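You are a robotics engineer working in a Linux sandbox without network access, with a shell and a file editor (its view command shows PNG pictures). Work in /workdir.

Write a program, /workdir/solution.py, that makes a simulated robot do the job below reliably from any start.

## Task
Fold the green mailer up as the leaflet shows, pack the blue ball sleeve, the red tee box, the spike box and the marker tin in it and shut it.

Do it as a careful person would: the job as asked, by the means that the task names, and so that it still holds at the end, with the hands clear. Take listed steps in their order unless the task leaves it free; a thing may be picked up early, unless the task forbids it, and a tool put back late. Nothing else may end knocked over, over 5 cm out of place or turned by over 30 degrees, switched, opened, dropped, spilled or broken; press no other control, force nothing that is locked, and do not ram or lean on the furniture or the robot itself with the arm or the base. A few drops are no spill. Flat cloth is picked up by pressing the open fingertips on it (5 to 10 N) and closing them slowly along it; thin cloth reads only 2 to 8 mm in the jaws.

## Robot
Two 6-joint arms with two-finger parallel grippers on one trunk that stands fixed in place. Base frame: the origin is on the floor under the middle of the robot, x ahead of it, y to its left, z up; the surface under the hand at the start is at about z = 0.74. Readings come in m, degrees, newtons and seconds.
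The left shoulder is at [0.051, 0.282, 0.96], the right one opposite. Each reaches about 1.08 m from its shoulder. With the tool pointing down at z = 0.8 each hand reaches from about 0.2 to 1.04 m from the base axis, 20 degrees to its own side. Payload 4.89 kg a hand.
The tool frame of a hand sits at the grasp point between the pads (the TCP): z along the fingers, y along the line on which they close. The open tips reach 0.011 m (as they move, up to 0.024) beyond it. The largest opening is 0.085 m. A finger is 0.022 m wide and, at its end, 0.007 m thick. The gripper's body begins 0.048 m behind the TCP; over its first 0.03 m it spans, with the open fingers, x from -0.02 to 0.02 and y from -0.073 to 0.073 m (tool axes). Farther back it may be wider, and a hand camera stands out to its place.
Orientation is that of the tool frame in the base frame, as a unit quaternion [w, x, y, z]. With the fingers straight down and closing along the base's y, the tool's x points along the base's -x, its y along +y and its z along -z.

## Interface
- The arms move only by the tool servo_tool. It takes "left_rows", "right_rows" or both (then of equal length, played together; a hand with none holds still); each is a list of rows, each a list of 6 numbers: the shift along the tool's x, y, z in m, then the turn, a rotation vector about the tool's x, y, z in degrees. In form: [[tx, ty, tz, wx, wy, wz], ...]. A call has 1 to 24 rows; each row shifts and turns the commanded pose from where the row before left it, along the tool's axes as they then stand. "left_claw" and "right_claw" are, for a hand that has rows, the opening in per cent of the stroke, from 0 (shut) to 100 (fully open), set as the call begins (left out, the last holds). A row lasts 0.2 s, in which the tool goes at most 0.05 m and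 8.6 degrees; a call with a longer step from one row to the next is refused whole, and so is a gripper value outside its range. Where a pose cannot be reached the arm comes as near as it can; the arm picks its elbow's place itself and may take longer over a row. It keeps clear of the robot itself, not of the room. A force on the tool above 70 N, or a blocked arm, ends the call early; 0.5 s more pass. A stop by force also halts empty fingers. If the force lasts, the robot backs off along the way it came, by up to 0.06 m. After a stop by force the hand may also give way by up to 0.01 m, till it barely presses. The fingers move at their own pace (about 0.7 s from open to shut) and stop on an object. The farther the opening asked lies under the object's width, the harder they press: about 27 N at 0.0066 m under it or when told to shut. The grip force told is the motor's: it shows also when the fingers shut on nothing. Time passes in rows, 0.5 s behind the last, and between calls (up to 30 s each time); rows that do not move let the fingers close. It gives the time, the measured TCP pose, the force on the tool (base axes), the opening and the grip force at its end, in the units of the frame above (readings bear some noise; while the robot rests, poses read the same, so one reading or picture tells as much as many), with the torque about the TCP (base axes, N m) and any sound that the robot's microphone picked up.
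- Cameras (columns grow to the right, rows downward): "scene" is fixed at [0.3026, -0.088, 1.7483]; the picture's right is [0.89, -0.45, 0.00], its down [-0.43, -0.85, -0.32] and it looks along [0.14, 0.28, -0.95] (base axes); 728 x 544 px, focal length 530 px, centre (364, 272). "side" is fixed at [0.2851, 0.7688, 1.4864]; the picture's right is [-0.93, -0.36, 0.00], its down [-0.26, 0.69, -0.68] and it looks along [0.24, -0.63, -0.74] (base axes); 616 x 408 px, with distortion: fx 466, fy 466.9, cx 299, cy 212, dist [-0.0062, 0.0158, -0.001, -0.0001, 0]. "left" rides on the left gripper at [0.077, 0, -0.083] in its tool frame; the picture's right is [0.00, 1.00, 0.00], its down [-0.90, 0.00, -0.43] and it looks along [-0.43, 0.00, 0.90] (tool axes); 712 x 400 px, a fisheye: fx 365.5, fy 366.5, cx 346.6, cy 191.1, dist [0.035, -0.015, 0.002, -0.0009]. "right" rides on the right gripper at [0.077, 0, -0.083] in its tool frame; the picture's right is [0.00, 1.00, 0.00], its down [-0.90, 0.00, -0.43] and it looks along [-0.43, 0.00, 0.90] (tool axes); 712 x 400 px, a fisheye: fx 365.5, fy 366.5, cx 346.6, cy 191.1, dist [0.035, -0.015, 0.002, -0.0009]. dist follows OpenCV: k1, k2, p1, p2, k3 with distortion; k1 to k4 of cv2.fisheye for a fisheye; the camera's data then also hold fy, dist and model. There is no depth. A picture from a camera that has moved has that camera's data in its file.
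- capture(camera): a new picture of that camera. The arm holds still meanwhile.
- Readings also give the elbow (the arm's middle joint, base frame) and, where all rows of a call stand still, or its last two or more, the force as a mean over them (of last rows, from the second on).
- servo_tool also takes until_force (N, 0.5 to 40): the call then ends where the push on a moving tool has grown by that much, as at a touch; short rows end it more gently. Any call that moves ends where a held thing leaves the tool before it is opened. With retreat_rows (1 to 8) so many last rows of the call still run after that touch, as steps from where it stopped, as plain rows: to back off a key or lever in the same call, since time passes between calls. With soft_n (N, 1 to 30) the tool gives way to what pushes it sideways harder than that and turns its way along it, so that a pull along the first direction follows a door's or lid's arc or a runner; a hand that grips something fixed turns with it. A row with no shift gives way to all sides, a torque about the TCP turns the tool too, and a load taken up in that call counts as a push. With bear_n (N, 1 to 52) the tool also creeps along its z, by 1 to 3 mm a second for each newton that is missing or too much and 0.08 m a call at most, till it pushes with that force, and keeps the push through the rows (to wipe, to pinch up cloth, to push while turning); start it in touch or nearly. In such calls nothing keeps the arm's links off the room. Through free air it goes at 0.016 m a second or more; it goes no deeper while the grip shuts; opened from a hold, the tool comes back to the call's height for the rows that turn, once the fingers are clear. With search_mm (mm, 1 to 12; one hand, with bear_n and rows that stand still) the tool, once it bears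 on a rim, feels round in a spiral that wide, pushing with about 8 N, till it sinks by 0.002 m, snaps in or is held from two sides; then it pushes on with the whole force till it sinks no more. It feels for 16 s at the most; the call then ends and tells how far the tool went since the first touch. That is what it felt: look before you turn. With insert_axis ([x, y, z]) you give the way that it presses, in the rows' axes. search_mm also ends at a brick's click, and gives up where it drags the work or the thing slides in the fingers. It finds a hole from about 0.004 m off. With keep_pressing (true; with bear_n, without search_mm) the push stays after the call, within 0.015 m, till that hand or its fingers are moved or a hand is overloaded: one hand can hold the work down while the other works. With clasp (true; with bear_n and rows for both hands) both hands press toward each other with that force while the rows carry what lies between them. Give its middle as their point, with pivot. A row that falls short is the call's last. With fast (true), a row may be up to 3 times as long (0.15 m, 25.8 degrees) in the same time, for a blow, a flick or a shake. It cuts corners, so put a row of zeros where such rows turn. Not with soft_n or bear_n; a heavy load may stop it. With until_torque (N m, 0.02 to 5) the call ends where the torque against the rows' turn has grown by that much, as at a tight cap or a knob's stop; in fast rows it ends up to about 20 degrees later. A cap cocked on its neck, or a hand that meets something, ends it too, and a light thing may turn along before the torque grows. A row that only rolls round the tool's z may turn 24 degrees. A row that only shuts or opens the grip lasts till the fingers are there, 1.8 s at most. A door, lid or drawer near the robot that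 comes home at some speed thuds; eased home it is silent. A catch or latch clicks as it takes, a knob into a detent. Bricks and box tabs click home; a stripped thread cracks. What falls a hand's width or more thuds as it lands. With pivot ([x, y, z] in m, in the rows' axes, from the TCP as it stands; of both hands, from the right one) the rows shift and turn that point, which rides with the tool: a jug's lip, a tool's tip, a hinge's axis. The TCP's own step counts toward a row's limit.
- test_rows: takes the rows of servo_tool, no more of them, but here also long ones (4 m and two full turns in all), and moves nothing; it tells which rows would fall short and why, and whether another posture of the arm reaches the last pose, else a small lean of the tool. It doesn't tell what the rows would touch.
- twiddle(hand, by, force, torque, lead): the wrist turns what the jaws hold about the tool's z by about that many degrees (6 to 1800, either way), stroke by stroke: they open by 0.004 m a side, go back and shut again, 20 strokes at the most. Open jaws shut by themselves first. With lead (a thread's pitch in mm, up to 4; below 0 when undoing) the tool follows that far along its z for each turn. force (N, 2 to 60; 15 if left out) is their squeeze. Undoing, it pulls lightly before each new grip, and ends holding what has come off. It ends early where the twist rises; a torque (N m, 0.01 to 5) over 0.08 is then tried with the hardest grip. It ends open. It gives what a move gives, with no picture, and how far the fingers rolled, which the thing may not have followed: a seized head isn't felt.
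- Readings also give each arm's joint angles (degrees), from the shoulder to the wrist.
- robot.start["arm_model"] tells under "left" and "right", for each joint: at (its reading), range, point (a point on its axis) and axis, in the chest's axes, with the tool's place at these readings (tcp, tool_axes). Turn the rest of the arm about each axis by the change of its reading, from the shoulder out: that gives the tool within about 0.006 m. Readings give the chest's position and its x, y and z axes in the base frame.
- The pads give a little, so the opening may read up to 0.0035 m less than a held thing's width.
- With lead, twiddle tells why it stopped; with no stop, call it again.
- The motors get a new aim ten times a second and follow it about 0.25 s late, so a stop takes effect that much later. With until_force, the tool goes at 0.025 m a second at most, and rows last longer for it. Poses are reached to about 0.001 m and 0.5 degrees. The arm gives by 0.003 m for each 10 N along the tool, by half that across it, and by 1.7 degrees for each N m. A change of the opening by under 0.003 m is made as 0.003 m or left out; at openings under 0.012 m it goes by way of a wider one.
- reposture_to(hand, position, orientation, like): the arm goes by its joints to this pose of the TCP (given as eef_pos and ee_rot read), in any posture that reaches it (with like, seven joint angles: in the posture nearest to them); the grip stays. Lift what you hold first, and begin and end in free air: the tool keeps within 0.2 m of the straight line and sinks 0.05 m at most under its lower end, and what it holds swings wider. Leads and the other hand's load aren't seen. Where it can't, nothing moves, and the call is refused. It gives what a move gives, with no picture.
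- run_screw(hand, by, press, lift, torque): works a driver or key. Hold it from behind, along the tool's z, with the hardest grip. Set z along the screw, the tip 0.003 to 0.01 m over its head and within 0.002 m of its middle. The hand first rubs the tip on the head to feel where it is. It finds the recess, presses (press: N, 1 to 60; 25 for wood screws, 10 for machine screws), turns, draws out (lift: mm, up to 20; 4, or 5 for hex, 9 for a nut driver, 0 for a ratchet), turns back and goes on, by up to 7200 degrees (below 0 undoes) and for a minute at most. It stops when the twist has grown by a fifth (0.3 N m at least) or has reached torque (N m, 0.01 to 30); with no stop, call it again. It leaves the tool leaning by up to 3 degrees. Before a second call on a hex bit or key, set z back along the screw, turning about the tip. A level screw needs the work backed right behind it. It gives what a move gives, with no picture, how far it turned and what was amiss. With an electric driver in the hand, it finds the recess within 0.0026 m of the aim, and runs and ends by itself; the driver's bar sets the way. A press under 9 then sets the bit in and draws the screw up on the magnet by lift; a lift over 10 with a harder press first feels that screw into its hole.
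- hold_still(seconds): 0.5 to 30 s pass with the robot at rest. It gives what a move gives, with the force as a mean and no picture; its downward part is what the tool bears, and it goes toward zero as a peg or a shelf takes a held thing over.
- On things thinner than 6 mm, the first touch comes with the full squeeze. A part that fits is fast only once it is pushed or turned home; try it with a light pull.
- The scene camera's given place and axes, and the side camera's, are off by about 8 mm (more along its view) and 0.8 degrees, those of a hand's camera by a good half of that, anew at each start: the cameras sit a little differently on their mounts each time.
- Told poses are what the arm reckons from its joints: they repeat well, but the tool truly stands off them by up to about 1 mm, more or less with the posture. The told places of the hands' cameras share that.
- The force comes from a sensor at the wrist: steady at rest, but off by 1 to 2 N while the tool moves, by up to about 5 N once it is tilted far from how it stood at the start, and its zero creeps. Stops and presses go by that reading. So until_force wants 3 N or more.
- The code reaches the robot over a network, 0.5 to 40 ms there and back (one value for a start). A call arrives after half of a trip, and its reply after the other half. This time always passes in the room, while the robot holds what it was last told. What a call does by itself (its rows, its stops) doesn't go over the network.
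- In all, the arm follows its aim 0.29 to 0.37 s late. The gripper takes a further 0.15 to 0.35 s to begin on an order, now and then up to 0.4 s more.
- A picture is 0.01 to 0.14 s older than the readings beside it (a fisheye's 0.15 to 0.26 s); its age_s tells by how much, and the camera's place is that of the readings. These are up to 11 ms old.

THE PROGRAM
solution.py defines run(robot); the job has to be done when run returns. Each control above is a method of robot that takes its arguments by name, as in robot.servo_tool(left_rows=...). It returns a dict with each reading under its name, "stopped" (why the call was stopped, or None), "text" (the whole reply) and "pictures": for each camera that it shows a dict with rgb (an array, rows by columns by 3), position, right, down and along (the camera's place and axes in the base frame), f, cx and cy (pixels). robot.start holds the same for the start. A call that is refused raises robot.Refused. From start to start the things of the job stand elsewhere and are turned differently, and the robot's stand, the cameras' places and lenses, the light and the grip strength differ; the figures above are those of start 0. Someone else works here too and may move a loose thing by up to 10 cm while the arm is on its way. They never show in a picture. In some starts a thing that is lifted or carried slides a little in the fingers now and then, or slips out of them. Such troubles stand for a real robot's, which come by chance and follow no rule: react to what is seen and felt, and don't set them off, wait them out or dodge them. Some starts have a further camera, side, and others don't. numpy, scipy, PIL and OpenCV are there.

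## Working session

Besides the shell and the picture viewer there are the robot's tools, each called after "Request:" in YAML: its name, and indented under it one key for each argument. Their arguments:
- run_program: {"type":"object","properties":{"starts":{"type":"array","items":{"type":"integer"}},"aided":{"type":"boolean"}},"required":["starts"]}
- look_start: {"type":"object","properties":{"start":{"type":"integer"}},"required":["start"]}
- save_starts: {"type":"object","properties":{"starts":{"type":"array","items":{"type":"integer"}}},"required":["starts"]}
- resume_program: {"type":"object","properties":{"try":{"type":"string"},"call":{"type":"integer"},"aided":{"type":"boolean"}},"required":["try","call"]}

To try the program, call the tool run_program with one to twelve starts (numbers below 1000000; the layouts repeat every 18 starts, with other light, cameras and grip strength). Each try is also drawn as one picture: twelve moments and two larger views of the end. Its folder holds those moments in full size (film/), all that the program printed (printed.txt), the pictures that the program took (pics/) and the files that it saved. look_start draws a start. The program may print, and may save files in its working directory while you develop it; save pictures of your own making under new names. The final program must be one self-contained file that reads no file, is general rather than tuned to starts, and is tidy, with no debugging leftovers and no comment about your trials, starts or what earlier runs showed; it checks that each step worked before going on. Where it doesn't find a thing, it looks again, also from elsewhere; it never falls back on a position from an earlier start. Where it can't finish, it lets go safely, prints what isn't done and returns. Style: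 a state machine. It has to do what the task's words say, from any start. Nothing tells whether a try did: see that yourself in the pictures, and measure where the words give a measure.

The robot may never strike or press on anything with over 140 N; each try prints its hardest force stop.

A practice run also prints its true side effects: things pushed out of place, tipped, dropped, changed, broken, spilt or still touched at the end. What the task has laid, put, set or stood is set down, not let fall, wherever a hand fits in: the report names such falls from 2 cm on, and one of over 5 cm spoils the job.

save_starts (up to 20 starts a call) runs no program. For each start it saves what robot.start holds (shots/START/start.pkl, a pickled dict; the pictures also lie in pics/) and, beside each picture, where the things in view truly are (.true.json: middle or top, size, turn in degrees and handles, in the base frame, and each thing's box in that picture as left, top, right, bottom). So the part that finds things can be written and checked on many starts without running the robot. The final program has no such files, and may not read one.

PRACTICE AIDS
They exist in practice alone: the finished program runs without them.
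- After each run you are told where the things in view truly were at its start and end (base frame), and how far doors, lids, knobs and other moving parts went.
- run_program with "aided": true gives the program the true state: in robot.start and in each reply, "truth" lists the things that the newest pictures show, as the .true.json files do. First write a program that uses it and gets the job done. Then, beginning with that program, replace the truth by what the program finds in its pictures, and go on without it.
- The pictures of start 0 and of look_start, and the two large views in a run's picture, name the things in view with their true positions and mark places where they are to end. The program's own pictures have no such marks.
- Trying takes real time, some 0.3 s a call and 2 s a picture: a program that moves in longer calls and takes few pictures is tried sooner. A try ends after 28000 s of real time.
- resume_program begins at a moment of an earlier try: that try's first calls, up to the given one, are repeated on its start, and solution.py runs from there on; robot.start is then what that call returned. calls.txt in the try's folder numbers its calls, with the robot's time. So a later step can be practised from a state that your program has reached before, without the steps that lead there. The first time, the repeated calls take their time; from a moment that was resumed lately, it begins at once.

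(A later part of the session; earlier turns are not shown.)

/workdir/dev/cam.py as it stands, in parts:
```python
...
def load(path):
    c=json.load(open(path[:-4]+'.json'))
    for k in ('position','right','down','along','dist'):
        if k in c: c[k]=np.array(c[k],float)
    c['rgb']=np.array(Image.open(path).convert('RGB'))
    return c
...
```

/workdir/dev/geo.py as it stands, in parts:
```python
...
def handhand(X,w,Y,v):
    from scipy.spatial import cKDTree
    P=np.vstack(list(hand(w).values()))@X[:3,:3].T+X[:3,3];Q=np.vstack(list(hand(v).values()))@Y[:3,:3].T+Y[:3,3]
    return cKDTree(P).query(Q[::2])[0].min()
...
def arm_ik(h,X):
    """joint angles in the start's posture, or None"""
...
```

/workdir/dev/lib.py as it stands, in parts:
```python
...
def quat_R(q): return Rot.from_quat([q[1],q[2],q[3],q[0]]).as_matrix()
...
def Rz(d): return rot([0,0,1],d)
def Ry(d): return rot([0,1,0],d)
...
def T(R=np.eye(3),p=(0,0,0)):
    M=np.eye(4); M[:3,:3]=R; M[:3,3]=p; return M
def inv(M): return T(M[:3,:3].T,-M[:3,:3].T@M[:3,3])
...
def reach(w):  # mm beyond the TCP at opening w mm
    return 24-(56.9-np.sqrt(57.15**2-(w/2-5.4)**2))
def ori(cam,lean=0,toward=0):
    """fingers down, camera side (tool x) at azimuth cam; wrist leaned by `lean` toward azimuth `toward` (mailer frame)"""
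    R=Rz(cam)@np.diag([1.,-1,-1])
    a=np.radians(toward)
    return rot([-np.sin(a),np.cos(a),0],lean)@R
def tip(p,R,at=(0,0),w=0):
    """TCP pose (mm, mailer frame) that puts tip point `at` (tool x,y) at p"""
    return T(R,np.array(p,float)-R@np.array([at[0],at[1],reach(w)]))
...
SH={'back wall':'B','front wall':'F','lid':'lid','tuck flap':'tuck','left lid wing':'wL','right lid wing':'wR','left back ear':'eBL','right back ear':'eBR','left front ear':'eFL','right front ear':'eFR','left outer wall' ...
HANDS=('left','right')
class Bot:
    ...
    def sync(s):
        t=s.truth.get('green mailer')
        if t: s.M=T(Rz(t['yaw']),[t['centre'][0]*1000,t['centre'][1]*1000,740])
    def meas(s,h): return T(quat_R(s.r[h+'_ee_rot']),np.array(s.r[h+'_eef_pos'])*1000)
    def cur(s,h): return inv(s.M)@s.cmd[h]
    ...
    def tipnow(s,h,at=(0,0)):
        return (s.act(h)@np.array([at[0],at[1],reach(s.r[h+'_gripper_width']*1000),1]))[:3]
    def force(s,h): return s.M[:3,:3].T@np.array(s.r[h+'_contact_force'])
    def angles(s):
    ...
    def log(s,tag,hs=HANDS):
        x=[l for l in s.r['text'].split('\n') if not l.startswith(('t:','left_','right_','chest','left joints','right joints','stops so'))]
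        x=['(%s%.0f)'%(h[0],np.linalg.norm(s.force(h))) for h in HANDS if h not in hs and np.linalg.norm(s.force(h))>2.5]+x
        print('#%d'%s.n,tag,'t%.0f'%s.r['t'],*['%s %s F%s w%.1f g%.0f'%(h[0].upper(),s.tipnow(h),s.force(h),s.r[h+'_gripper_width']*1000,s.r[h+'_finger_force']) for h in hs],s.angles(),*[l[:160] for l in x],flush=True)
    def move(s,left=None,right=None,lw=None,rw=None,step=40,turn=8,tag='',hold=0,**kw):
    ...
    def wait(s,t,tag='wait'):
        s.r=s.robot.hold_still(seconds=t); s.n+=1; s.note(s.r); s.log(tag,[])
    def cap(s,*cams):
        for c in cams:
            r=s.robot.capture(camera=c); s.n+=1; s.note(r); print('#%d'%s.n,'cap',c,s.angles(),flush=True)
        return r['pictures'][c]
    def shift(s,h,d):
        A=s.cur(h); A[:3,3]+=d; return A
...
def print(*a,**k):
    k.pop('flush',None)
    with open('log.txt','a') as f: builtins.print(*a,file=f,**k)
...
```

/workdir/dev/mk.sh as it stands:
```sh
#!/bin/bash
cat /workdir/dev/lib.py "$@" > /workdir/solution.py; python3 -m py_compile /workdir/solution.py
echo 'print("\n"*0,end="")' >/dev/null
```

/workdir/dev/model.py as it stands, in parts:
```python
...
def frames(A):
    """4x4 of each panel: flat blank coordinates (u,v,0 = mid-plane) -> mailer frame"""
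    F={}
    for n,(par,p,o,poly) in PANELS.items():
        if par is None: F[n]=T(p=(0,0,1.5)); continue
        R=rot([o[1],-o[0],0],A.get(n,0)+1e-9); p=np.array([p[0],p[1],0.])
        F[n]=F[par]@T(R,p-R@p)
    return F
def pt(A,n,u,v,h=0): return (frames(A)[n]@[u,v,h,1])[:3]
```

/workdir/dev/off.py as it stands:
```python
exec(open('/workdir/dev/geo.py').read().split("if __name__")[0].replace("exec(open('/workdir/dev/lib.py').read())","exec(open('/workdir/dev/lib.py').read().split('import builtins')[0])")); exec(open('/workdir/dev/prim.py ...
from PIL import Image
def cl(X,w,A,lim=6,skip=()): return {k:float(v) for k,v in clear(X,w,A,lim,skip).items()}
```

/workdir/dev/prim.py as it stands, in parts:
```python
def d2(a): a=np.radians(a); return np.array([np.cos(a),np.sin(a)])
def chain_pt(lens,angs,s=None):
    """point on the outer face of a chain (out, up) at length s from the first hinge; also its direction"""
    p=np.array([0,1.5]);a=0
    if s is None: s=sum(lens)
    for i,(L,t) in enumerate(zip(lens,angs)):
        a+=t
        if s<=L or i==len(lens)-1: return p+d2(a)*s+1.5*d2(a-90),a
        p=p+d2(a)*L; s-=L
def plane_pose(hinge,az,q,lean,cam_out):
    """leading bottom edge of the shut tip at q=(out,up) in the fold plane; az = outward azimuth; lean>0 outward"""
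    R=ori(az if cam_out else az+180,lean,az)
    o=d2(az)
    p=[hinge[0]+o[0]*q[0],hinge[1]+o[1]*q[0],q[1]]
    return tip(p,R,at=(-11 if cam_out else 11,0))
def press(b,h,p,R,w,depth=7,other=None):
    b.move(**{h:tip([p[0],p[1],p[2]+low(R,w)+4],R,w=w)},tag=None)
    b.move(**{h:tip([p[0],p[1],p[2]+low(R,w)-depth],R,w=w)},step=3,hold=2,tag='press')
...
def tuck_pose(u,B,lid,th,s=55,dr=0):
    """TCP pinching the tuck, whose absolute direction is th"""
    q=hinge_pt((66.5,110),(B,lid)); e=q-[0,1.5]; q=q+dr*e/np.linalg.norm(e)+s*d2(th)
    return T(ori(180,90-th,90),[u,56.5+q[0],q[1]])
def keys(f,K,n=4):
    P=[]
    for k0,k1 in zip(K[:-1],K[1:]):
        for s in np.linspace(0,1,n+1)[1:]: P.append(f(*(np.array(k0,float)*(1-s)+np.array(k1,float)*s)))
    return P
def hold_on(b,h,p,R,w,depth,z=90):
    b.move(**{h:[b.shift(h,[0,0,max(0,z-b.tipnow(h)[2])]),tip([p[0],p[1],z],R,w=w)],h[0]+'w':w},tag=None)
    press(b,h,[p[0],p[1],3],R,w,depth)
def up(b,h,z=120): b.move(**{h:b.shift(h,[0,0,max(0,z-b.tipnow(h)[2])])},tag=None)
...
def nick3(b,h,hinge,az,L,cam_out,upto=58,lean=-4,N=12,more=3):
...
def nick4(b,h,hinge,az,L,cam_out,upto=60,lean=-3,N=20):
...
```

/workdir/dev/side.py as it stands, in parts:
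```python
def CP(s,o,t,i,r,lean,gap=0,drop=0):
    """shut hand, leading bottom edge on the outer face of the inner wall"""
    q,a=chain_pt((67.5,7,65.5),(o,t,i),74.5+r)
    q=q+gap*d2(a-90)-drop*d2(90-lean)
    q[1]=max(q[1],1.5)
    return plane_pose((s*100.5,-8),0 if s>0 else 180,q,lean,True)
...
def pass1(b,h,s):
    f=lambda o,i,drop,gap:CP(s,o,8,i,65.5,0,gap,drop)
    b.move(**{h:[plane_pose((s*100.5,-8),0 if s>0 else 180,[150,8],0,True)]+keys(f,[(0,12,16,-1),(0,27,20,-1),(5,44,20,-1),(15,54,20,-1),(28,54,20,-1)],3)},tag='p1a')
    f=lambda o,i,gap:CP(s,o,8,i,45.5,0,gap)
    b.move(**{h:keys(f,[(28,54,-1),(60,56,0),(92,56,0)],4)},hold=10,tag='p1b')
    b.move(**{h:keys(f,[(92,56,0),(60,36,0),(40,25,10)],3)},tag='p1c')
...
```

```bash
cd /workdir/dev; cat > e21.py <<'EOF'
SM=np.diag([-1.,1,1,1]); SY=np.diag([1.,-1,1,1])
def mir(s,X): return X if s>0 else SM@X@SY
def ang(b,k):
    for n,kk in SH.items():
        if kk==k: return b.truth['green mailer '+n]['now']
HN={1:'right',-1:'left'}
def go(b,s,P,w=None,**k):
    h=HN[s]; P=[P] if isinstance(P,np.ndarray) else P
    for i in range(4):
        st=b.move(**{h:[mir(s,X) for X in P],h[0]+'w':w},**k)
        if not st or 'held thing' not in st: return st
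        P=P[-1:]
def itp(K,x): K=np.array(K,float); return [np.interp(x,K[:,0],K[:,j]) for j in range(1,K.shape[1])]
def flap_pose(A,n,uv,gap,lean,tw,cam):
    Tn=frames(A)[n]; p=(Tn@[uv[0],uv[1],-1.5-gap,1])[:3]; nn=-Tn[:3,2]; R=ori(cam,lean,tw)
    return tip(p+nn*(abs(nn@R[:,0])*11+abs(nn@R[:,1])*7),R)
EARK={1:[(-38,40,15,0),(-15,40,0,0),(10,36,-10,-15),(35,30,-30,-35),(60,24,-50,-60),(90,20,-60,-80),(160,20,-65,-90)],
      -1:[(-38,10,0,-45),(90,12,0,-60),(160,20,25,-90)]}
def ear3(b,s,f,upto=158):
    n='eBR' if f>0 else 'eFR'
    E=lambda e,gap=0:flap_pose({'B':88,'F':88,n:e},n,(137.5,f*(56.5+28)),gap,*itp(EARK[f],e))
    A=E(-34,10); pre=A.copy(); pre[:3,3]+=[30,0,25]; hi=pre.copy(); hi[:3,3]+=[20,0,70]
    go(b,s,[hi,pre,A],0,step=49,tag=None)
    go(b,s,keys(E,[(-34,),(upto,)],16),tag='ear'); b.wait(8)
    P=keys(E,[(upto,0),(88,6)],5); Q=P[-1].copy(); Q[:3,3]+=[30,0,0]; Z=Q.copy(); Z[:3,3]+=[35,0,90]
    go(b,s,P+[Q,Z],step=49,tag='off')
def walls(b):
    thF,thB,N=157,155,20
    H=(28,-56.5)
    b.move(right=plane_pose(H,-90,[74,60],-3,True),left=tip([15,22,60],ori(160,35,135)),lw=0,rw=0,step=49,tag='go')
    press(b,'left',[15,22,3],ori(160,35,135),0,14)
    nick4(b,'right',H,-90,65,True,N=N); need(b,'F',15)
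    def FP(a,s,lean): return plane_pose(H,-90,chain_pt([65],[a],s)[0],lean,True)
    def FE(a,drop): return plane_pose(H,-90,chain_pt([65],[a],65)[0]-[0,drop],0,True)
    b.move(right=[plane_pose(H,-90,[68,12],0,True)]+keys(FE,[(25,16),(90,14)],5)+keys(FP,[(90,51,0),(thF,53,0)],7),hold=0,tag='F'); b.wait(9)
    b.move(right=keys(FP,[(thF,53,0),(80,56,5)],6),tag='back')
    b.move(right=b.shift('right',[0,-10,80]),left=b.shift('left',[-30,30,110]),step=49); b.sync()
    R2=ori(-45,35,-45)
    b.move(left=[tip([-60,150,130],ori(-140)),plane_pose((-20,233),90,[67,130],-3,False)],right=[tip([60,50,130],R2),tip([0,185,130],R2)],step=49,tag='go')
    press(b,'right',[0,185,3],R2,0,14)
    nick4(b,'left',(-20,233),90,60,False,N=N); need(b,'tuck',15)
    RR=ori(0,10,0); V=ori(180); u=-10; w=70
    b.move(right=[b.shift('right',[0,0,110]),tip([195,0,120],RR,w=85)],rw=85,left=[b.shift('left',[0,0,30]),tip([u,296-w/2,80],V,w=w)],lw=w,step=49,tag='go')
    press(b,'right',[195,0,3],RR,85,9)
    f=lambda a,dz:tip([u,233+60*np.cos(np.radians(a))+1.5-w/2,1.5+60*np.sin(np.radians(a))-dz],V,w=w)
    b.move(left=[tip([u,296-w/2,10],V,w=w)]+keys(f,[(20,12),(25,17),(85,25)],4),hold=0,tag='raise')
    b.move(left=tuck_pose(u,0,0,90),lw=0,hold=4,tag='pinch')
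    TP=lambda *a,**k:tuck_pose(u,*a,**k)
    b.move(left=keys(TP,[(0,0,90),(15,6,90),(60,8,92),(105,6,95),(138,6,105)],4),hold=0,tag='swing')
    up(b,'right',120)
    RP=ori(0,15,0)
    WP=lambda a,gap=0:tip(pt({'B':a},'B',55,56.5+52,-1.5-gap),RP,at=(-11,7))
    Z=WP(135); Z[2,3]+=70
    b.move(right=[Z,WP(135,8)],rw=0,step=49,tag='over')
    b.move(right=keys(WP,[(135,8),(thB,0)],5),left=keys(TP,[(138,6,105),(thB-7,-13,108)],5),hold=0,tag='Bpress'); b.wait(9)
    b.move(right=keys(WP,[(thB,0),(135,8)],3)+[Z],left=keys(TP,[(thB-7,-13,108),(135,3,105)],3),tag='off')
    b.move(right=tip([195,0,120],RR,w=85),rw=85,step=49,tag=None)
    press(b,'right',[195,0,3],RR,85,9)
    b.move(left=keys(TP,[(135,3,105),(92,2,105),(92,0,90)],4),hold=0,tag='d')
    b.move(lw=50,hold=3,tag='open')
    b.move(left=[b.shift('left',[0,0,60]),b.shift('left',[-190,0,60])],step=49,tag='up')
    b.cap('scene'); b.sync(); need(b,'B',70); need(b,'F',70)
def ears(b):
    ear3(b,-1,1); ear3(b,-1,-1)
    up(b,'right',120)
    hold_on(b,'left',[-195,0],ori(180,10,180),85,9); b.sync()
    ear3(b,1,1); ear3(b,1,-1)
    R=ori(0); P=lambda v,z:tip([20,v,z],R)
    b.move(right=[P(-100,110),P(-100,52)],step=49,tag=None)
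    b.move(right=P(-58-7+2.5,52),step=8,hold=1,tag='F up')
    b.move(right=[P(-100,52),P(-100,110),P(-100,280),P(140,280),P(140,215)],step=49,tag='F off')
    b.move(right=P(58+7-28,215),step=14,hold=1,tag='B up')
    b.move(right=[P(120,215),P(120,280),tip([150,-20,280],R)],step=49,tag='B off')
    b.last={}; b.cap('scene')
def VP(I,lam,w):
    R=ori(-90,lam,0); a=np.radians(lam)
    return tip([I[0]+w/2*np.cos(a),0,I[1]-w/2*np.sin(a)],R,w=w)
def Ipt(o,t,i,r,gap=0):
    q,a=chain_pt((67.5,7,65.5),(o,t,i),74.5+r); return q+gap*d2(a-90)+[100.5,0]
def Vkey(t,i,r=40,zo=29,uo=102.3):
    I=Ipt(90,t,i,r); d=np.array([uo,zo])-I
    return I,max(0,np.degrees(np.arctan2(-d[1],d[0]))),np.hypot(*d)
def side(b,s):
    h=HN[s]; K='R' if s>0 else 'L'; b.watch=['t'+K,'i'+K]
    nick3(b,h,(s*175,0),0 if s>0 else 180,65.5,True,N=9,more=2)
    if s>0: b.move(left=b.shift('left',[0,0,1.5]),tag='ease')
    pass1(b,h,s)
    f=lambda o,t,i,lean,gap:CP(1,o,t,i,11,lean,gap)
    go(b,s,[f(46,0,30,25,22),f(46,0,30,25,0)]+keys(f,[(46,0,30,25,0),(90,4,38,5,0),(91,30,45,-8,0),(91,60,45,-15,0),(91,80,45,-18,0)],3),tag='p2')
    for k in range(4):
        z=b.tipnow(h)[2]
        if z<69.9: break
        b.move(**{h:b.shift(h,[0,0,-min(3,1.3*(z-69.3))])},tag='deeper')
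    b.wait(2)
    go(b,s,keys(f,[(91,90,45,-18,0),(88,55,35,-5,2),(60,45,30,0,8),(45,40,30,0,25)],2),tag='p2off')
    t0,i0=48,33
    I,lam,w=Vkey(t0+5,i0+8)
    f=lambda o,t,i,l,gap:VP(Ipt(o,t,i,40,gap),l,w)
    up(b,h,130)
    go(b,s,[f(50,t0,i0,50,50),f(50,t0,i0,50,12)],w,step=49,tag='at')
    go(b,s,keys(f,[(50,t0,i0,50,12),(50,t0,i0,50,0),(70,t0+2,i0+2,46,0),(90,t0+5,i0+8,lam,0)],3),tag='in')
    for t,i,r,zo in ((68,47,40,29),(75,55,42,28),(80,64,46,25),(82,73,50,22),(82,82,52,20)):
        I,lam,w=Vkey(t,i,r,zo)
        go(b,s,VP(I,lam,w),w,tag='V%d,%d w%.0f'%(t,i,w))
    for w in (17,13,10): go(b,s,VP([102.2-w,19],0,w),w,hold=1,tag='w%d'%w)
    go(b,s,VP([94,19],0,7),7,hold=2,tag='shut')
    go(b,s,VP([94,13],0,7),hold=1,step=2,tag='drag')
    b.cmd[h]=b.meas(h)
    b.move(**{h[0]+'w':14},hold=3,tag='open'); need(b,'o'+K,85)
def sides(b):
    R=ori(-135,12,-135)
    up(b,'left',110)
    b.move(left=[tip([-200,-90,110],ori(180)),tip([-40,-70,110],R),tip([-40,-1,110],R)],lw=0,right=[plane_pose((175,0),0,[72,110],-4,True)],step=49,tag='l')
    b.sync()
    press(b,'left',[-40,-1,3],R,0,7)
    side(b,1)
    up(b,'left',110)
    b.move(right=VP([92.7,35],0,9),tag=None); b.move(rw=0,hold=3,tag='grip')
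    go(b,-1,[tip([120,-60,120],ori(-20)),plane_pose((175,0),0,[72,110],-4,True)],0,step=49,tag='go')
    side(b,-1)
    up(b,'left',130)
    b.last={}; b.cap('scene')
def lidback(b):
    M2=T(Rz(-90),[490,170,740]); X=b.cur('right'); b.move(left=tip([-200,-20,300],ori(180)),step=49,tag=None)
    b.move(right=inv(b.M)@M2@X,step=20,tag='slide'); b.M=M2; b.log('slid',[])
    TP=lambda lid,th,s=55:tuck_pose(-30,89,lid,th,s)
    b.move(left=[TP(0,92,125),TP(0,92)],lw=60,step=49,tag='over')
    b.move(lw=0,hold=4,tag='pinch')
    b.move(left=keys(TP,[(0,92),(-48,136)],8),tag='lidback'); b.wait(6)
    b.move(left=keys(TP,[(-48,136),(-22,119)],4),tag='ease')
    b.move(lw=40,hold=3,tag='open')
    b.move(left=[TP(-22,119,110)],tag='off')
    RH=ori(180,25,180)
    b.move(left=[tip([-200,-20,280],ori(180)),tip([-102,0,120],RH)],lw=0,step=49,tag=None)
    b.move(left=[tip([-103,0,75],RH)],tag=None); b.move(left=tip([-103,0,66],RH),step=3,hold=1,tag='top press')
    b.move(rw=30,hold=3,tag=None); up(b,'right',150)
    b.last={}; b.cap('scene')
GOODS={'blue ball sleeve':(46,46,15,0,(0,3,3)),'spike box':(56,26,16,-90,(-24,-21,3)),'marker tin':(48,20,13,-90,(36,-20,3)),'red tee box':(40,22,11,0,(-24,-21.5,29))}
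def pack(b):
    for n,(wd,ht,grip,cam,to) in GOODS.items():
        t=b.truth[n]; p=(inv(b.M)@np.append(np.array(t['centre'])*1000,1))[:3]; yaw=t['yaw']-np.degrees(np.arctan2(b.M[1,0],b.M[0,0]))
        print(n,t['size'],p,yaw)
        long=yaw+(0 if t['size'][0]>=t['size'][1] else 90)
        c=long+(90 if cam else 0); c=(c+150)%180-150
        R=ori(c); z=9+ht-grip
        b.move(right=[tip([p[0],p[1],150],R,w=wd),tip([p[0],p[1],z],R,w=wd)],rw=wd+18,step=49,tag='at '+n)
        b.move(rw=wd-8,hold=3,tag='grip')
        R=ori(cam); z=to[2]+ht-grip
        b.move(right=[b.shift('right',[0,0,120]),tip([to[0],to[1],150],R,w=wd),tip([to[0],to[1],z+6],R,w=wd)],step=45,tag='over')
        b.move(right=tip([to[0],to[1],z-3],R,w=wd),step=3,until_force=4,tag='down')
        b.move(rw=wd+5,hold=3,tag='open'); up(b,'right',100)
        if 'sleeve' in n:
            R=ori(-90,3,-90)
            b.move(right=[tip([0,-36,100],R),tip([0,-36,30],R)],rw=0,step=40,tag='behind')
            b.move(right=tip([0,9-11+1,30],R),step=8,hold=1,tag='push')
            b.move(right=[tip([0,-15,30],R),tip([0,-15,150],R)],tag=None)
        else: up(b,'right',150)
        t=b.truth[n]; print('  ->',(inv(b.M)@np.append(np.array(t['centre'])*1000,1))[:3],t['yaw'],t.get('tilt'))
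    b.move(right=tip([220,-20,200],ori(0)),left=tip([-140,0,160],ori(180,25,180)),step=49,tag='clear'); b.last={}; b.cap('scene')
WINGK=[(-12,35,55,0),(20,32,40,-5),(45,28,25,-15),(70,25,5,-30),(95,25,-15,-40),(120,30,-30,-45),(140,40,-35,-45),(165,50,-40,-45)]
def wing(b,s,upto):
    def TP(sl): 
        X=tuck_pose(-10,89,-22,119,sl); X[:3,:3]=X[:3,:3]@Ry(-25); return X@np.eye(4)
    G=lambda sl:SM@TP(sl)@SY
    A=G(50); Z=A@T(p=[0,0,-70]); hi=Z.copy(); hi[0,3]+=120
    go(b,-s,[tip([200,-20,280],ori(0)),hi,Z,A],60,step=49,tag='tuck'); b.move(**{HN[-s][0]+'w':0},hold=4,tag='pinch')
    n='wR'; E=lambda e,gap=0:flap_pose({'B':89,'lid':-22,n:e},n,(132,191),gap,*itp(WINGK,e))
    P=E(-8,8); pre=P.copy(); pre[:3,3]+=[45,0,15]; hi=pre.copy(); hi[:3,3]+=[20,0,50]
    go(b,s,[hi,pre,P],0,step=49,tag=None)
    go(b,s,keys(E,[(-8,),(upto,)],16),tag='wing'); b.wait(8)
    P=keys(E,[(upto,0),(88,6)],5); Q=P[-1].copy(); Q[:3,3]+=[50,0,10]
    go(b,s,P+[Q,tip([220,-20,240],ori(0))],step=49,tag='off')
    b.move(**{HN[-s][0]+'w':40},hold=3,tag='open')
    go(b,-s,[Z,tip([220,-20,280],ori(0))],step=49,tag='away')
def CL(lid,tau,lean,w,r=36,gap=0,u=0):
    q,a=chain_pt((66.5,110,60),(89,lid,tau),176.5+r); q=q+gap*d2(a-90)
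    corner=7*np.clip((190+lean-a)/20,0,1)
    return tip([u,56.5+q[0],q[1]],ori(180,lean,-90),at=(0,-(w/2+corner)*YS),w=w)
YS=np.sign(ori(180)[1,1])
def shut(b):
    w=46; f=lambda lid,tau,lean,gap:CL(lid,tau,lean,w,gap=gap)
    A=f(-22,52,0,18); Z=A.copy(); Z[2,3]+=60
    b.move(left=[tip([-150,60,300],ori(180)),Z,A],lw=w,step=49,tag='at')
    K=[(-22,52,0,18),(-22,52,0,0),(0,95,0,0),(15,112,0,0),(40,115,0,0),(55,116,10,0),(64,116,19,0),(72,108,22,0)]
    for k0,k1 in zip(K[:-1],K[1:]): b.move(left=keys(f,[k0,k1],3),tag=str(k1))
    b.cap('scene')
    X=b.cur('left')@T(p=[0,-14*YS,0]); b.move(left=X,lw=w+28,hold=2,tag='open')
    p=(X@[0,YS*(w/2+14),reach(w+28),1])[:3]; print('rear tip',p)
    R=ori(180,10,-90)
    for z in (78,72,68,65): b.move(left=tip([0,p[1]-3,z],R,at=(0,YS*(w/2+14)),w=w+28),step=4,tag='down')
    b.wait(5)
    up(b,'left',130); b.last={}; b.cap('scene'); b.wait(5)
    R=ori(180)
    b.move(left=[tip([0,-40,110],R),tip([0,-40,80],R)],lw=0,tag=None); b.move(left=tip([0,-40,62],R),step=3,hold=2,tag='seat'); b.wait(5)
    up(b,'left',150); b.last={}; b.cap('scene'); b.wait(10)
def run(robot):
    b=Bot(robot); b.strict=True
    for f in (walls,ears,sides,lidback,pack,lambda b:wing(b,1,160),lambda b:wing(b,-1,160),shut)[0:]:
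        print('=====',f.__name__,b.n); f(b)
EOF
cat > mock.py <<'EOF'
"""dry run: records every pose, checks IK and hand-hand distance"""
import sys
exec(open('off.py').read())
class Mock:
    def __init__(s,st):
        s.start=pickle.load(open('/workdir/shots/%d/start.pkl'%st,'rb')); s.t=0; s.n=0; s.rec=[]
        tr={}
        import glob
        for f in glob.glob('/workdir/shots/%d/pics/*.true.json'%st):
            j=json.load(open(f)); 
            for t in (j if isinstance(j,list) else j.get('things',[])): tr[t['name']]=t
        s.start['truth']=list(tr.values()); s.tr=s.start['truth']
        s.X={h:T(quat_R(s.start[h+'_ee_rot']),np.array(s.start[h+'_eef_pos'])*1000) for h in HANDS}; s.w={h:85 for h in HANDS}
    def rep(s):
        r=dict(t=s.t,stopped=None,text='',truth=[],pictures={c:None for c in ('scene','side','left','right')})
        for h in HANDS:
            q=Rot.from_matrix(s.X[h][:3,:3]).as_quat(); r[h+'_ee_rot']=[q[3],*q[:3]]; r[h+'_eef_pos']=s.X[h][:3,3]/1000
            r[h+'_contact_force']=[30,30,0] if 0 else [0,0,0]; r[h+'_gripper_width']=s.w[h]/1000; r[h+'_finger_force']=0
        return r
    def servo_tool(s,**k):
        n=max(len(k.get(h+'_rows',[])) for h in HANDS); s.n+=1
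        for h in HANDS:
            if h+'_claw' in k: s.w[h]=k[h+'_claw']*.85
        for i in range(n):
            for h in HANDS:
                if h+'_rows' in k:
                    r=np.array(k[h+'_rows'][i]); assert np.linalg.norm(r[:3])<=.05 and np.linalg.norm(r[3:])<=8.6
                    s.X[h]=s.X[h]@T(Rot.from_rotvec(r[3:],degrees=True).as_matrix(),r[:3]*1000)
            s.rec.append((s.n,dict(s.X),dict(s.w),s.bot.M.copy(),s.stage))
        s.t+=n*.2+.5; return s.rep()
    def hold_still(s,seconds): s.t+=seconds; s.n+=1; return s.rep()
    def capture(s,camera): s.n+=1; return s.rep()
EOF
cat > t4.py <<'EOF'
exec(open('mock.py').read()); exec(open('e21.py').read())
need=lambda *a:None
_p=print
import io,contextlib
m=Mock(int(sys.argv[1])); b=Bot(m); m.bot=b; b.sync=lambda:None
ST=[('walls',walls,{}),('ears',ears,dict(B=88,F=88)),('sides',sides,dict(B=89,F=89,eBL=90,eBR=90,eFL=90,eFR=90)),('lidback',lidback,None),('pack',pack,0),('wR',lambda b:wing(b,1,160),0),('wL',lambda b:wing(b,-1,160),0),('shut',shut,0)]
for n,f,A in ST:
    m.stage=n
    with contextlib.redirect_stdout(io.StringIO()): f(b)
    _p(n,m.n,round(m.t))
BOX=dict(B=89,F=89,eBL=90,eBR=90,eFL=90,eFR=90,oR=90,tR=81,iR=99,oL=90,tL=81,iL=99)
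AS={'walls':None,'ears':dict(B=88,F=88),'sides':ST[2][2],'lidback':BOX,'pack':dict(BOX,lid=-22,tuck=52),'wR':dict(BOX,lid=-22,tuck=52),'wL':dict(BOX,lid=-22,tuck=52,wR=92),'shut':None}
seen=set()
for n,X,w,M,st in m.rec:
    msg=[]
    for h in HANDS:
        q=arm_ik(h,X[h]); W=X[h][:3,3]-242*X[h][:3,2]; r=np.hypot(W[0]-60,W[1]-(420 if h=='left' else -420))
        if q is None: msg.append((h,'noik'))
        elif abs(q[6])>165 or r<290 or r>880: msg.append((h,'ik',round(q[6],-1),round(r,-1)))
        if AS[st]:
            c=cl(inv(M)@X[h],w[h],AS[st],2,skip=('base','eBL','eBR','eFL','eFR','oL','oR','iL','iR','tL','tR') if st in('ears','sides') else ())
            c=sorted(set(k for k in c if 'table' not in k or 'pad' not in k))
            if c: msg.append((h,tuple(c)))
    if np.linalg.norm(X['left'][:3,3]-X['right'][:3,3])<300:
        d=handhand(X['left'],w['left'],X['right'],w['right'])
        if d<15: msg.append(('hh',round(d/5)*5))
    for x in msg:
        if (n,x) not in seen: seen.add((n,x)); _p(st,n,x)
EOF
python t4.py 4 2>&1 | cut -c1-150 | head -120
```

```text
walls 78 118
ears 104 203
sides 203 339
lidback 218 365
pack 250 420
wR 258 445
wL 266 470
shut 290 514
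walls 29 ('hh', 15)
walls 66 ('left', 'ik', np.float64(-80.0), np.float64(290.0))
walls 66 ('left', 'ik', np.float64(-80.0), np.float64(260.0))
walls 67 ('left', 'ik', np.float64(-80.0), np.float64(260.0))
walls 68 ('left', 'ik', np.float64(-80.0), np.float64(260.0))
walls 69 ('left', 'ik', np.float64(-80.0), np.float64(260.0))
walls 69 ('left', 'ik', np.float64(-80.0), np.float64(250.0))
walls 71 ('left', 'ik', np.float64(-80.0), np.float64(260.0))
walls 71 ('left', 'ik', np.float64(-80.0), np.float64(270.0))
walls 72 ('left', 'ik', np.float64(-80.0), np.float64(270.0))
walls 73 ('left', 'ik', np.float64(-80.0), np.float64(270.0))
walls 74 ('left', 'ik', np.float64(-80.0), np.float64(270.0))
ears 83 ('left', 'ik', np.float64(-80.0), np.float64(280.0))
ears 83 ('left', 'ik', np.float64(-80.0), np.float64(270.0))
ears 83 ('left', 'ik', np.float64(-70.0), np.float64(270.0))
ears 84 ('left', 'ik', np.float64(-70.0), np.float64(290.0))
ears 100 ('right', ('pad-:F',))
ears 102 ('right', ('pad+:tuck', 'pad-:tuck'))
sides 106 ('left', 'ik', np.float64(-130.0), np.float64(280.0))
sides 106 ('left', 'ik', np.float64(-110.0), np.float64(280.0))
sides 106 ('left', 'ik', np.float64(-100.0), np.float64(280.0))
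sides 106 ('left', 'ik', np.float64(-90.0), np.float64(270.0))
sides 106 ('left', 'ik', np.float64(-80.0), np.float64(270.0))
sides 106 ('left', 'ik', np.float64(-70.0), np.float64(270.0))
sides 106 ('left', 'ik', np.float64(-50.0), np.float64(270.0))
sides 108 ('left', ('link:F',))
sides 109 ('left', ('link:F',))
sides 110 ('left', ('link:F',))
sides 111 ('left', ('link:F',))
sides 112 ('left', ('link:F',))
sides 113 ('left', ('link:F',))
sides 114 ('left', ('link:F',))
sides 115 ('left', ('link:F',))
sides 116 ('left', ('link:F',))
sides 117 ('left', ('link:F',))
sides 118 ('left', ('link:F',))
sides 119 ('left', ('link:F',))
sides 120 ('left', ('link:F',))
sides 121 ('left', ('link:F',))
sides 122 ('left', ('link:F',))
sides 123 ('left', ('link:F',))
sides 124 ('left', ('link:F',))
sides 125 ('left', ('link:F',))
sides 126 ('left', ('link:F',))
sides 127 ('left', ('link:F',))
sides 128 ('left', ('link:F',))
sides 129 ('left', ('link:F',))
sides 130 ('left', ('link:F',))
sides 131 ('left', ('link:F',))
sides 132 ('left', ('link:F',))
sides 133 ('left', ('link:F',))
sides 134 ('left', ('link:F',))
sides 135 ('left', ('link:F',))
sides 136 ('left', ('link:F',))
sides 137 ('left', ('link:F',))
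sides 137 ('hh', 15)
sides 139 ('left', ('link:F',))
sides 140 ('left', ('link:F',))
sides 141 ('left', ('link:F',))
sides 142 ('left', ('link:F',))
sides 143 ('left', ('link:F',))
sides 144 ('left', ('link:F',))
sides 145 ('left', ('link:F',))
sides 146 ('left', ('link:F',))
sides 147 ('left', ('link:F',))
sides 148 ('left', ('link:F',))
sides 149 ('left', ('link:F',))
sides 150 ('left', ('link:F',))
sides 151 ('left', ('link:F',))
sides 152 ('left', ('link:F',))
sides 153 ('left', ('link:F',))
sides 185 ('hh', 15)
sides 185 ('hh', 10)
lidback 204 ('right', ('link:iR', 'link:oR', 'link:tR', 'pad+:eBR', 'pad+:eFR', 'pad+:iR', 'pad+:oR', 'pad+:tR', 'pad-:eBR', 'pad-:eFR', 'pad-:oR', 'p
lidback 205 ('right', ('link:eBR', 'link:iR', 'link:oR', 'link:tR', 'pad+:oR'))
lidback 205 ('right', ('body:wR',))
lidback 205 ('right', ('body:wR', 'link:wR'))
lidback 206 ('right', ('link:iR', 'link:oR', 'link:tR', 'pad+:eBR', 'pad+:eFR', 'pad+:iR', 'pad+:oR', 'pad+:tR', 'pad-:eBR', 'pad-:eFR', 'pad-:oR', 'p
lidback 207 ('left', ('link:tuck', 'pad+:tuck', 'pad-:tuck'))
lidback 207 ('right', ('link:iR', 'link:oR', 'link:tR', 'pad+:eBR', 'pad+:eFR', 'pad+:iR', 'pad+:oR', 'pad+:tR', 'pad-:eBR', 'pad-:eFR', 'pad-:oR', 'p
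lidback 208 ('left', ('link:tuck', 'pad+:tuck', 'pad-:tuck'))
lidback 208 ('right', ('link:iR', 'link:oR', 'link:tR', 'pad+:eBR', 'pad+:eFR', 'pad+:iR', 'pad+:oR', 'pad+:tR', 'pad-:eBR', 'pad-:eFR', 'pad-:oR', 'p
lidback 208 ('left', ('link:tuck', 'pad-:tuck'))
lidback 208 ('left', ('link:tuck',))
lidback 208 ('left', ('body:tuck', 'link:lid', 'link:tuck'))
lidback 210 ('left', ('link:tuck',))
lidback 210 ('right', ('link:iR', 'link:oR', 'link:tR', 'pad+:eBR', 'pad+:eFR', 'pad+:iR', 'pad+:oR', 'pad+:tR', 'pad-:eBR', 'pad-:eFR', 'pad-:oR', 'p
lidback 210 ('left', ('link:tuck', 'pad-:tuck'))
lidback 211 ('left', ('pad-:tuck',))
lidback 211 ('right', ('link:iR', 'link:oR', 'link:tR', 'pad+:eBR', 'pad+:eFR', 'pad+:iR', 'pad+:oR', 'pad+:tR', 'pad-:eBR', 'pad-:eFR', 'pad-:oR', 'p
lidback 212 ('right', ('link:iR', 'link:oR', 'link:tR', 'pad+:eBR', 'pad+:eFR', 'pad+:iR', 'pad+:oR', 'pad+:tR', 'pad-:eBR', 'pad-:eFR', 'pad-:oR', 'p
lidback 213 ('right', ('link:iR', 'link:oR', 'link:tR', 'pad+:eBR', 'pad+:eFR', 'pad+:iR', 'pad+:oR', 'pad+:tR', 'pad-:eBR', 'pad-:eFR', 'pad-:oR', 'p
lidback 214 ('right', ('link:iR', 'link:oR', 'link:tR', 'pad+:eBR', 'pad+:eFR', 'pad+:iR', 'pad+:oR', 'pad+:tR', 'pad-:eBR', 'pad-:eFR', 'pad-:oR', 'p
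lidback 214 ('left', ('link:wL',))
lidback 215 ('left', ('link:wL',))
lidback 215 ('right', ('link:iR', 'link:oR', 'link:tR', 'pad+:eBR', 'pad+:eFR', 'pad+:iR', 'pad+:oR', 'pad+:tR', 'pad-:eBR', 'pad-:eFR', 'pad-:oR', 'p
lidback 215 ('left', ('link:wL', 'pad+:oL', 'pad+:tL', 'pad-:oL', 'pad-:tL'))
lidback 215 ('left', ('link:wL', 'pad+:iL', 'pad+:oL', 'pad+:tL', 'pad-:iL', 'pad-:oL', 'pad-:tL'))
lidback 216 ('left', ('link:wL', 'pad+:iL', 'pad+:oL', 'pad+:tL', 'pad-:iL', 'pad-:oL', 'pad-:tL'))
lidback 217 ('left', ('link:wL', 'pad+:iL', 'pad+:oL', 'pad+:tL', 'pad-:iL', 'pad-:oL', 'pad-:tL'))
pack 219 ('left', ('pad+:iL', 'pad+:oL', 'pad+:tL', 'pad-:iL', 'pad-:oL', 'pad-:tL'))
pack 220 ('left', ('pad+:iL', 'pad+:oL', 'pad+:tL', 'pad-:iL', 'pad-:oL', 'pad-:tL'))
pack 221 ('left', ('pad+:iL', 'pad+:oL', 'pad+:tL', 'pad-:iL', 'pad-:oL', 'pad-:tL'))
pack 221 ('right', ('link:tuck',))
pack 222 ('left', ('pad+:iL', 'pad+:oL', 'pad+:tL', 'pad-:iL', 'pad-:oL', 'pad-:tL'))
pack 223 ('left', ('pad+:iL', 'pad+:oL', 'pad+:tL', 'pad-:iL', 'pad-:oL', 'pad-:tL'))
pack 223 ('right', ('link:lid',))
pack 224 ('left', ('pad+:iL', 'pad+:oL', 'pad+:tL', 'pad-:iL', 'pad-:oL', 'pad-:tL'))
pack 225 ('left', ('pad+:iL', 'pad+:oL', 'pad+:tL', 'pad-:iL', 'pad-:oL', 'pad-:tL'))
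pack 226 ('left', ('pad+:iL', 'pad+:oL', 'pad+:tL', 'pad-:iL', 'pad-:oL', 'pad-:tL'))
pack 227 ('left', ('pad+:iL', 'pad+:oL', 'pad+:tL', 'pad-:iL', 'pad-:oL', 'pad-:tL'))
pack 228 ('left', ('pad+:iL', 'pad+:oL', 'pad+:tL', 'pad-:iL', 'pad-:oL', 'pad-:tL'))
```

```bash
cd /workdir/dev; python3 - <<'EOF'
s=open('e21.py').read()
s=s.replace("tip([to[0],to[1],150],R,w=wd),tip([to[0],to[1],z+6],R,w=wd)]","tip([150,-20,125],R,w=wd),tip([to[0],min(to[1],-12),120],R,w=wd),tip([to[0],to[1],z+30],R,w=wd),tip([to[0],to[1],z+6],R,w=wd)]")
s=s.replace("b.move(rw=wd+5,hold=3,tag='open'); up(b,'right',100)","b.move(rw=wd+5,hold=3,tag='open'); b.move(right=[tip([to[0],to[1],65],R,w=wd),tip([to[0],-22,110],R,w=wd)],tag=None)")
s=s.replace("b.move(right=[tip([p[0],p[1],150],R,w=wd),","b.move(right=[tip([200,-30,140],b.cur('right')[:3,:3]),tip([p[0],p[1],140],R,w=wd),")
s=s.replace("tip([0,-15,150],R)],tag=None)","tip([0,-20,120],R)],tag=None)").replace("        else: up(b,'right',150)\n","")
s=s.replace("b.move(rw=30,hold=3,tag=None); up(b,'right',150)","b.move(rw=30,hold=3,tag=None); b.move(right=[b.shift('right',[0,0,45]),b.shift('right',[20,-25,100])],tag=None)")
open('e21.py','w').write(s)
s=open('t4.py').read()
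s=s[:s.index("seen=set()")]+'''
import collections
out=collections.OrderedDict()
def note(key,n,v):
    o=out.setdefault(key,[n,n,v]); o[1]=n; o[2]=min(o[2],v)
for n,X,w,M,st in m.rec:
    for h in HANDS:
        q=arm_ik(h,X[h]); W=X[h][:3,3]-242*X[h][:3,2]; r=np.hypot(W[0]-60,W[1]-(420 if h=='left' else -420))
        if q is None: note((st,h,'noik'),n,0)
        else:
            if abs(q[6])>160: note((st,h,'roll'),n,-abs(q[6]))
            if r<280: note((st,h,'near'),n,r)
            if r>870: note((st,h,'far'),n,-r)
        if AS[st]:
            for k,v in cl(inv(M)@X[h],w[h],AS[st],3,skip=('base','eBL','eBR','eFL','eFR','oL','oR','iL','iR','tL','tR') if st in('ears','sides') else ('eBL','eBR','eFL','eFR')).items():
                if not k.startswith('pad') or st in('pack',): note((st,h,k,n//12),n,v)
    if np.linalg.norm(X['left'][:3,3]-X['right'][:3,3])<300:
        d=handhand(X['left'],w['left'],X['right'],w['right'])
        if d<25: note((st,'hh',n//6),n,d)
for k,v in out.items(): _p(*k[:3],'%d-%d %.0f'%tuple(v),TAGS.get(v[0]))
'''
s=s.replace("ST=[","TAGS={}\n_mv=b.move\ndef mv(*a,**k):\n    TAGS[m.n+1]=k.get('tag'); return _mv(*a,**k)\nb.move=mv\nST=[")
open('t4.py','w').write(s)
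EOF
python t4.py 4 2>&1 | cut -c1-150 | head -120
```

```text
walls 78 118
ears 104 203
sides 203 339
lidback 218 365
pack 247 424
wR 255 449
wL 263 473
shut 287 518
walls hh 4 29-29 15 F
walls hh 5 31-31 24 back
walls left near 66-74 255 swing
ears left near 83-83 272 None
ears right link:tuck 102-102 3 B up
sides left near 106-106 273 l
sides left link:F 108-119 2 press
sides left link:F 120-131 2 edge+
sides left link:F 132-143 2 free
sides hh 22 137-137 15 p2
sides left link:F 144-153 2 V75,55 w45
sides hh 30 185-185 9 p2
lidback right link:oR 204-215 -2 None
lidback right link:tR 204-215 -1 None
lidback right link:iR 204-215 -1 None
lidback right body:wR 205-205 -1 slide
lidback right link:wR 205-205 -2 slide
lidback left link:tuck 207-210 -1 pinch
lidback left link:lid 208-208 -1 lidback
lidback left body:tuck 208-208 -1 lidback
lidback left link:wL 214-215 -1 None
lidback left link:wL 216-217 -1 None
pack left pad+:oL 219-227 -1 at blue ball sleeve
pack left pad+:tL 219-227 -1 at blue ball sleeve
pack left pad+:iL 219-227 1 at blue ball sleeve
pack left pad-:oL 219-227 -1 at blue ball sleeve
pack left pad-:tL 219-227 -1 at blue ball sleeve
pack left pad-:iL 219-227 1 at blue ball sleeve
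pack right link:lid 223-223 0 open
pack right link:F 225-225 3 behind
pack left pad+:oL 228-239 -1 at spike box
pack left pad+:tL 228-239 -1 at spike box
pack left pad+:iL 228-239 1 at spike box
pack left pad-:oL 228-239 -1 at spike box
pack left pad-:tL 228-239 -1 at spike box
pack left pad-:iL 228-239 1 at spike box
pack hh 38 230-233 7 over
pack right link:iR 237-238 -2 down
pack right link:tR 237-238 -1 down
pack right pad+:base 237-237 3 down
pack right pad-:base 237-237 3 down
pack left pad+:oL 240-245 -1 at red tee box
pack left pad+:tL 240-245 -1 at red tee box
pack left pad+:iL 240-245 1 at red tee box
pack left pad-:oL 240-245 -1 at red tee box
pack left pad-:tL 240-245 -1 at red tee box
pack left pad-:iL 240-245 1 at red tee box
pack right link:F 244-244 1 open
wR left link:tuck 249-251 1 pinch
wR left link:tuck 253-253 1 off
wL right link:tuck 257-261 1 pinch
```

```bash
cd /workdir/dev; python3 - <<'EOF'
s=open('e21.py').read()
s=s.replace("(0,3,3)),'spike box':(56,26,16,-90,(-24,-21,3)),'marker tin':(48,20,13,-90,(36,-20,3)),'red tee box':(40,22,11,0,(-24,-21.5,29))","(0,0,3)),'spike box':(56,26,14,-90,(-14,-21,3)),'marker tin':(48,20,12,-90,(26,-20,3)),'red tee box':(40,22,10,0,(-35,-20.5,29))")
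s=s.replace("tip([0,-36,100],R),tip([0,-36,30],R)","tip([0,-38,100],R),tip([0,-38,34],R)").replace("tip([0,9-11+1,30],R)","tip([0,9-11+1,34],R)").replace("tip([0,-15,30],R)","tip([0,-15,34],R)")
s=s.replace("        t=b.truth[n]; print('  ->'","""        if 'spike' in n:
            b.move(right=[tip([28,-21,90],R),tip([28,-21,14],R)],rw=0,step=40,tag='beside')
            b.move(right=tip([-39+28+7,-21,14],R),step=8,hold=1,tag='push')
            b.move(right=[tip([6,-21,14],R),tip([6,-21,120],R)],tag=None)
        t=b.truth[n]; print('  ->'""")
s=s.replace("RH=ori(180,25,180)","RH=ori(180,28,180)")
s=s.replace("(-48,136)","(-51,133)").replace("(-22,119)","(-24,117)").replace("TP(-22,119,110)","TP(-24,117,110)").replace("-22,119,sl","-24,117,sl").replace("'lid':-22","'lid':-24").replace("(-22,52,","(-24,52,")
open('e21.py','w').write(s)
EOF
sed -i 's/lid=-22/lid=-24/g' t4.py; python t4.py 4 2>&1 | grep -E "pack|hh|noik|far|roll" | grep -v "left pad"; python t4.py 8 | grep -E "noik|far|roll|near";  python t4.py 6 | grep -E "noik|far|roll|near"; ./mk.sh model.py prim.py side.py e21.py
```

```text
pack 251 429
walls hh 4 29-29 15 F
walls hh 5 31-31 24 back
sides hh 22 137-137 15 p2
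sides hh 30 185-185 9 p2
pack hh 38 230-233 17 over
pack right link:F 248-248 2 open
walls left near 66-71 266 swing
walls left near 69-69 277 Bpress
ears right noik 101-103 0 F off
ears right far 101-102 -879 F off
```

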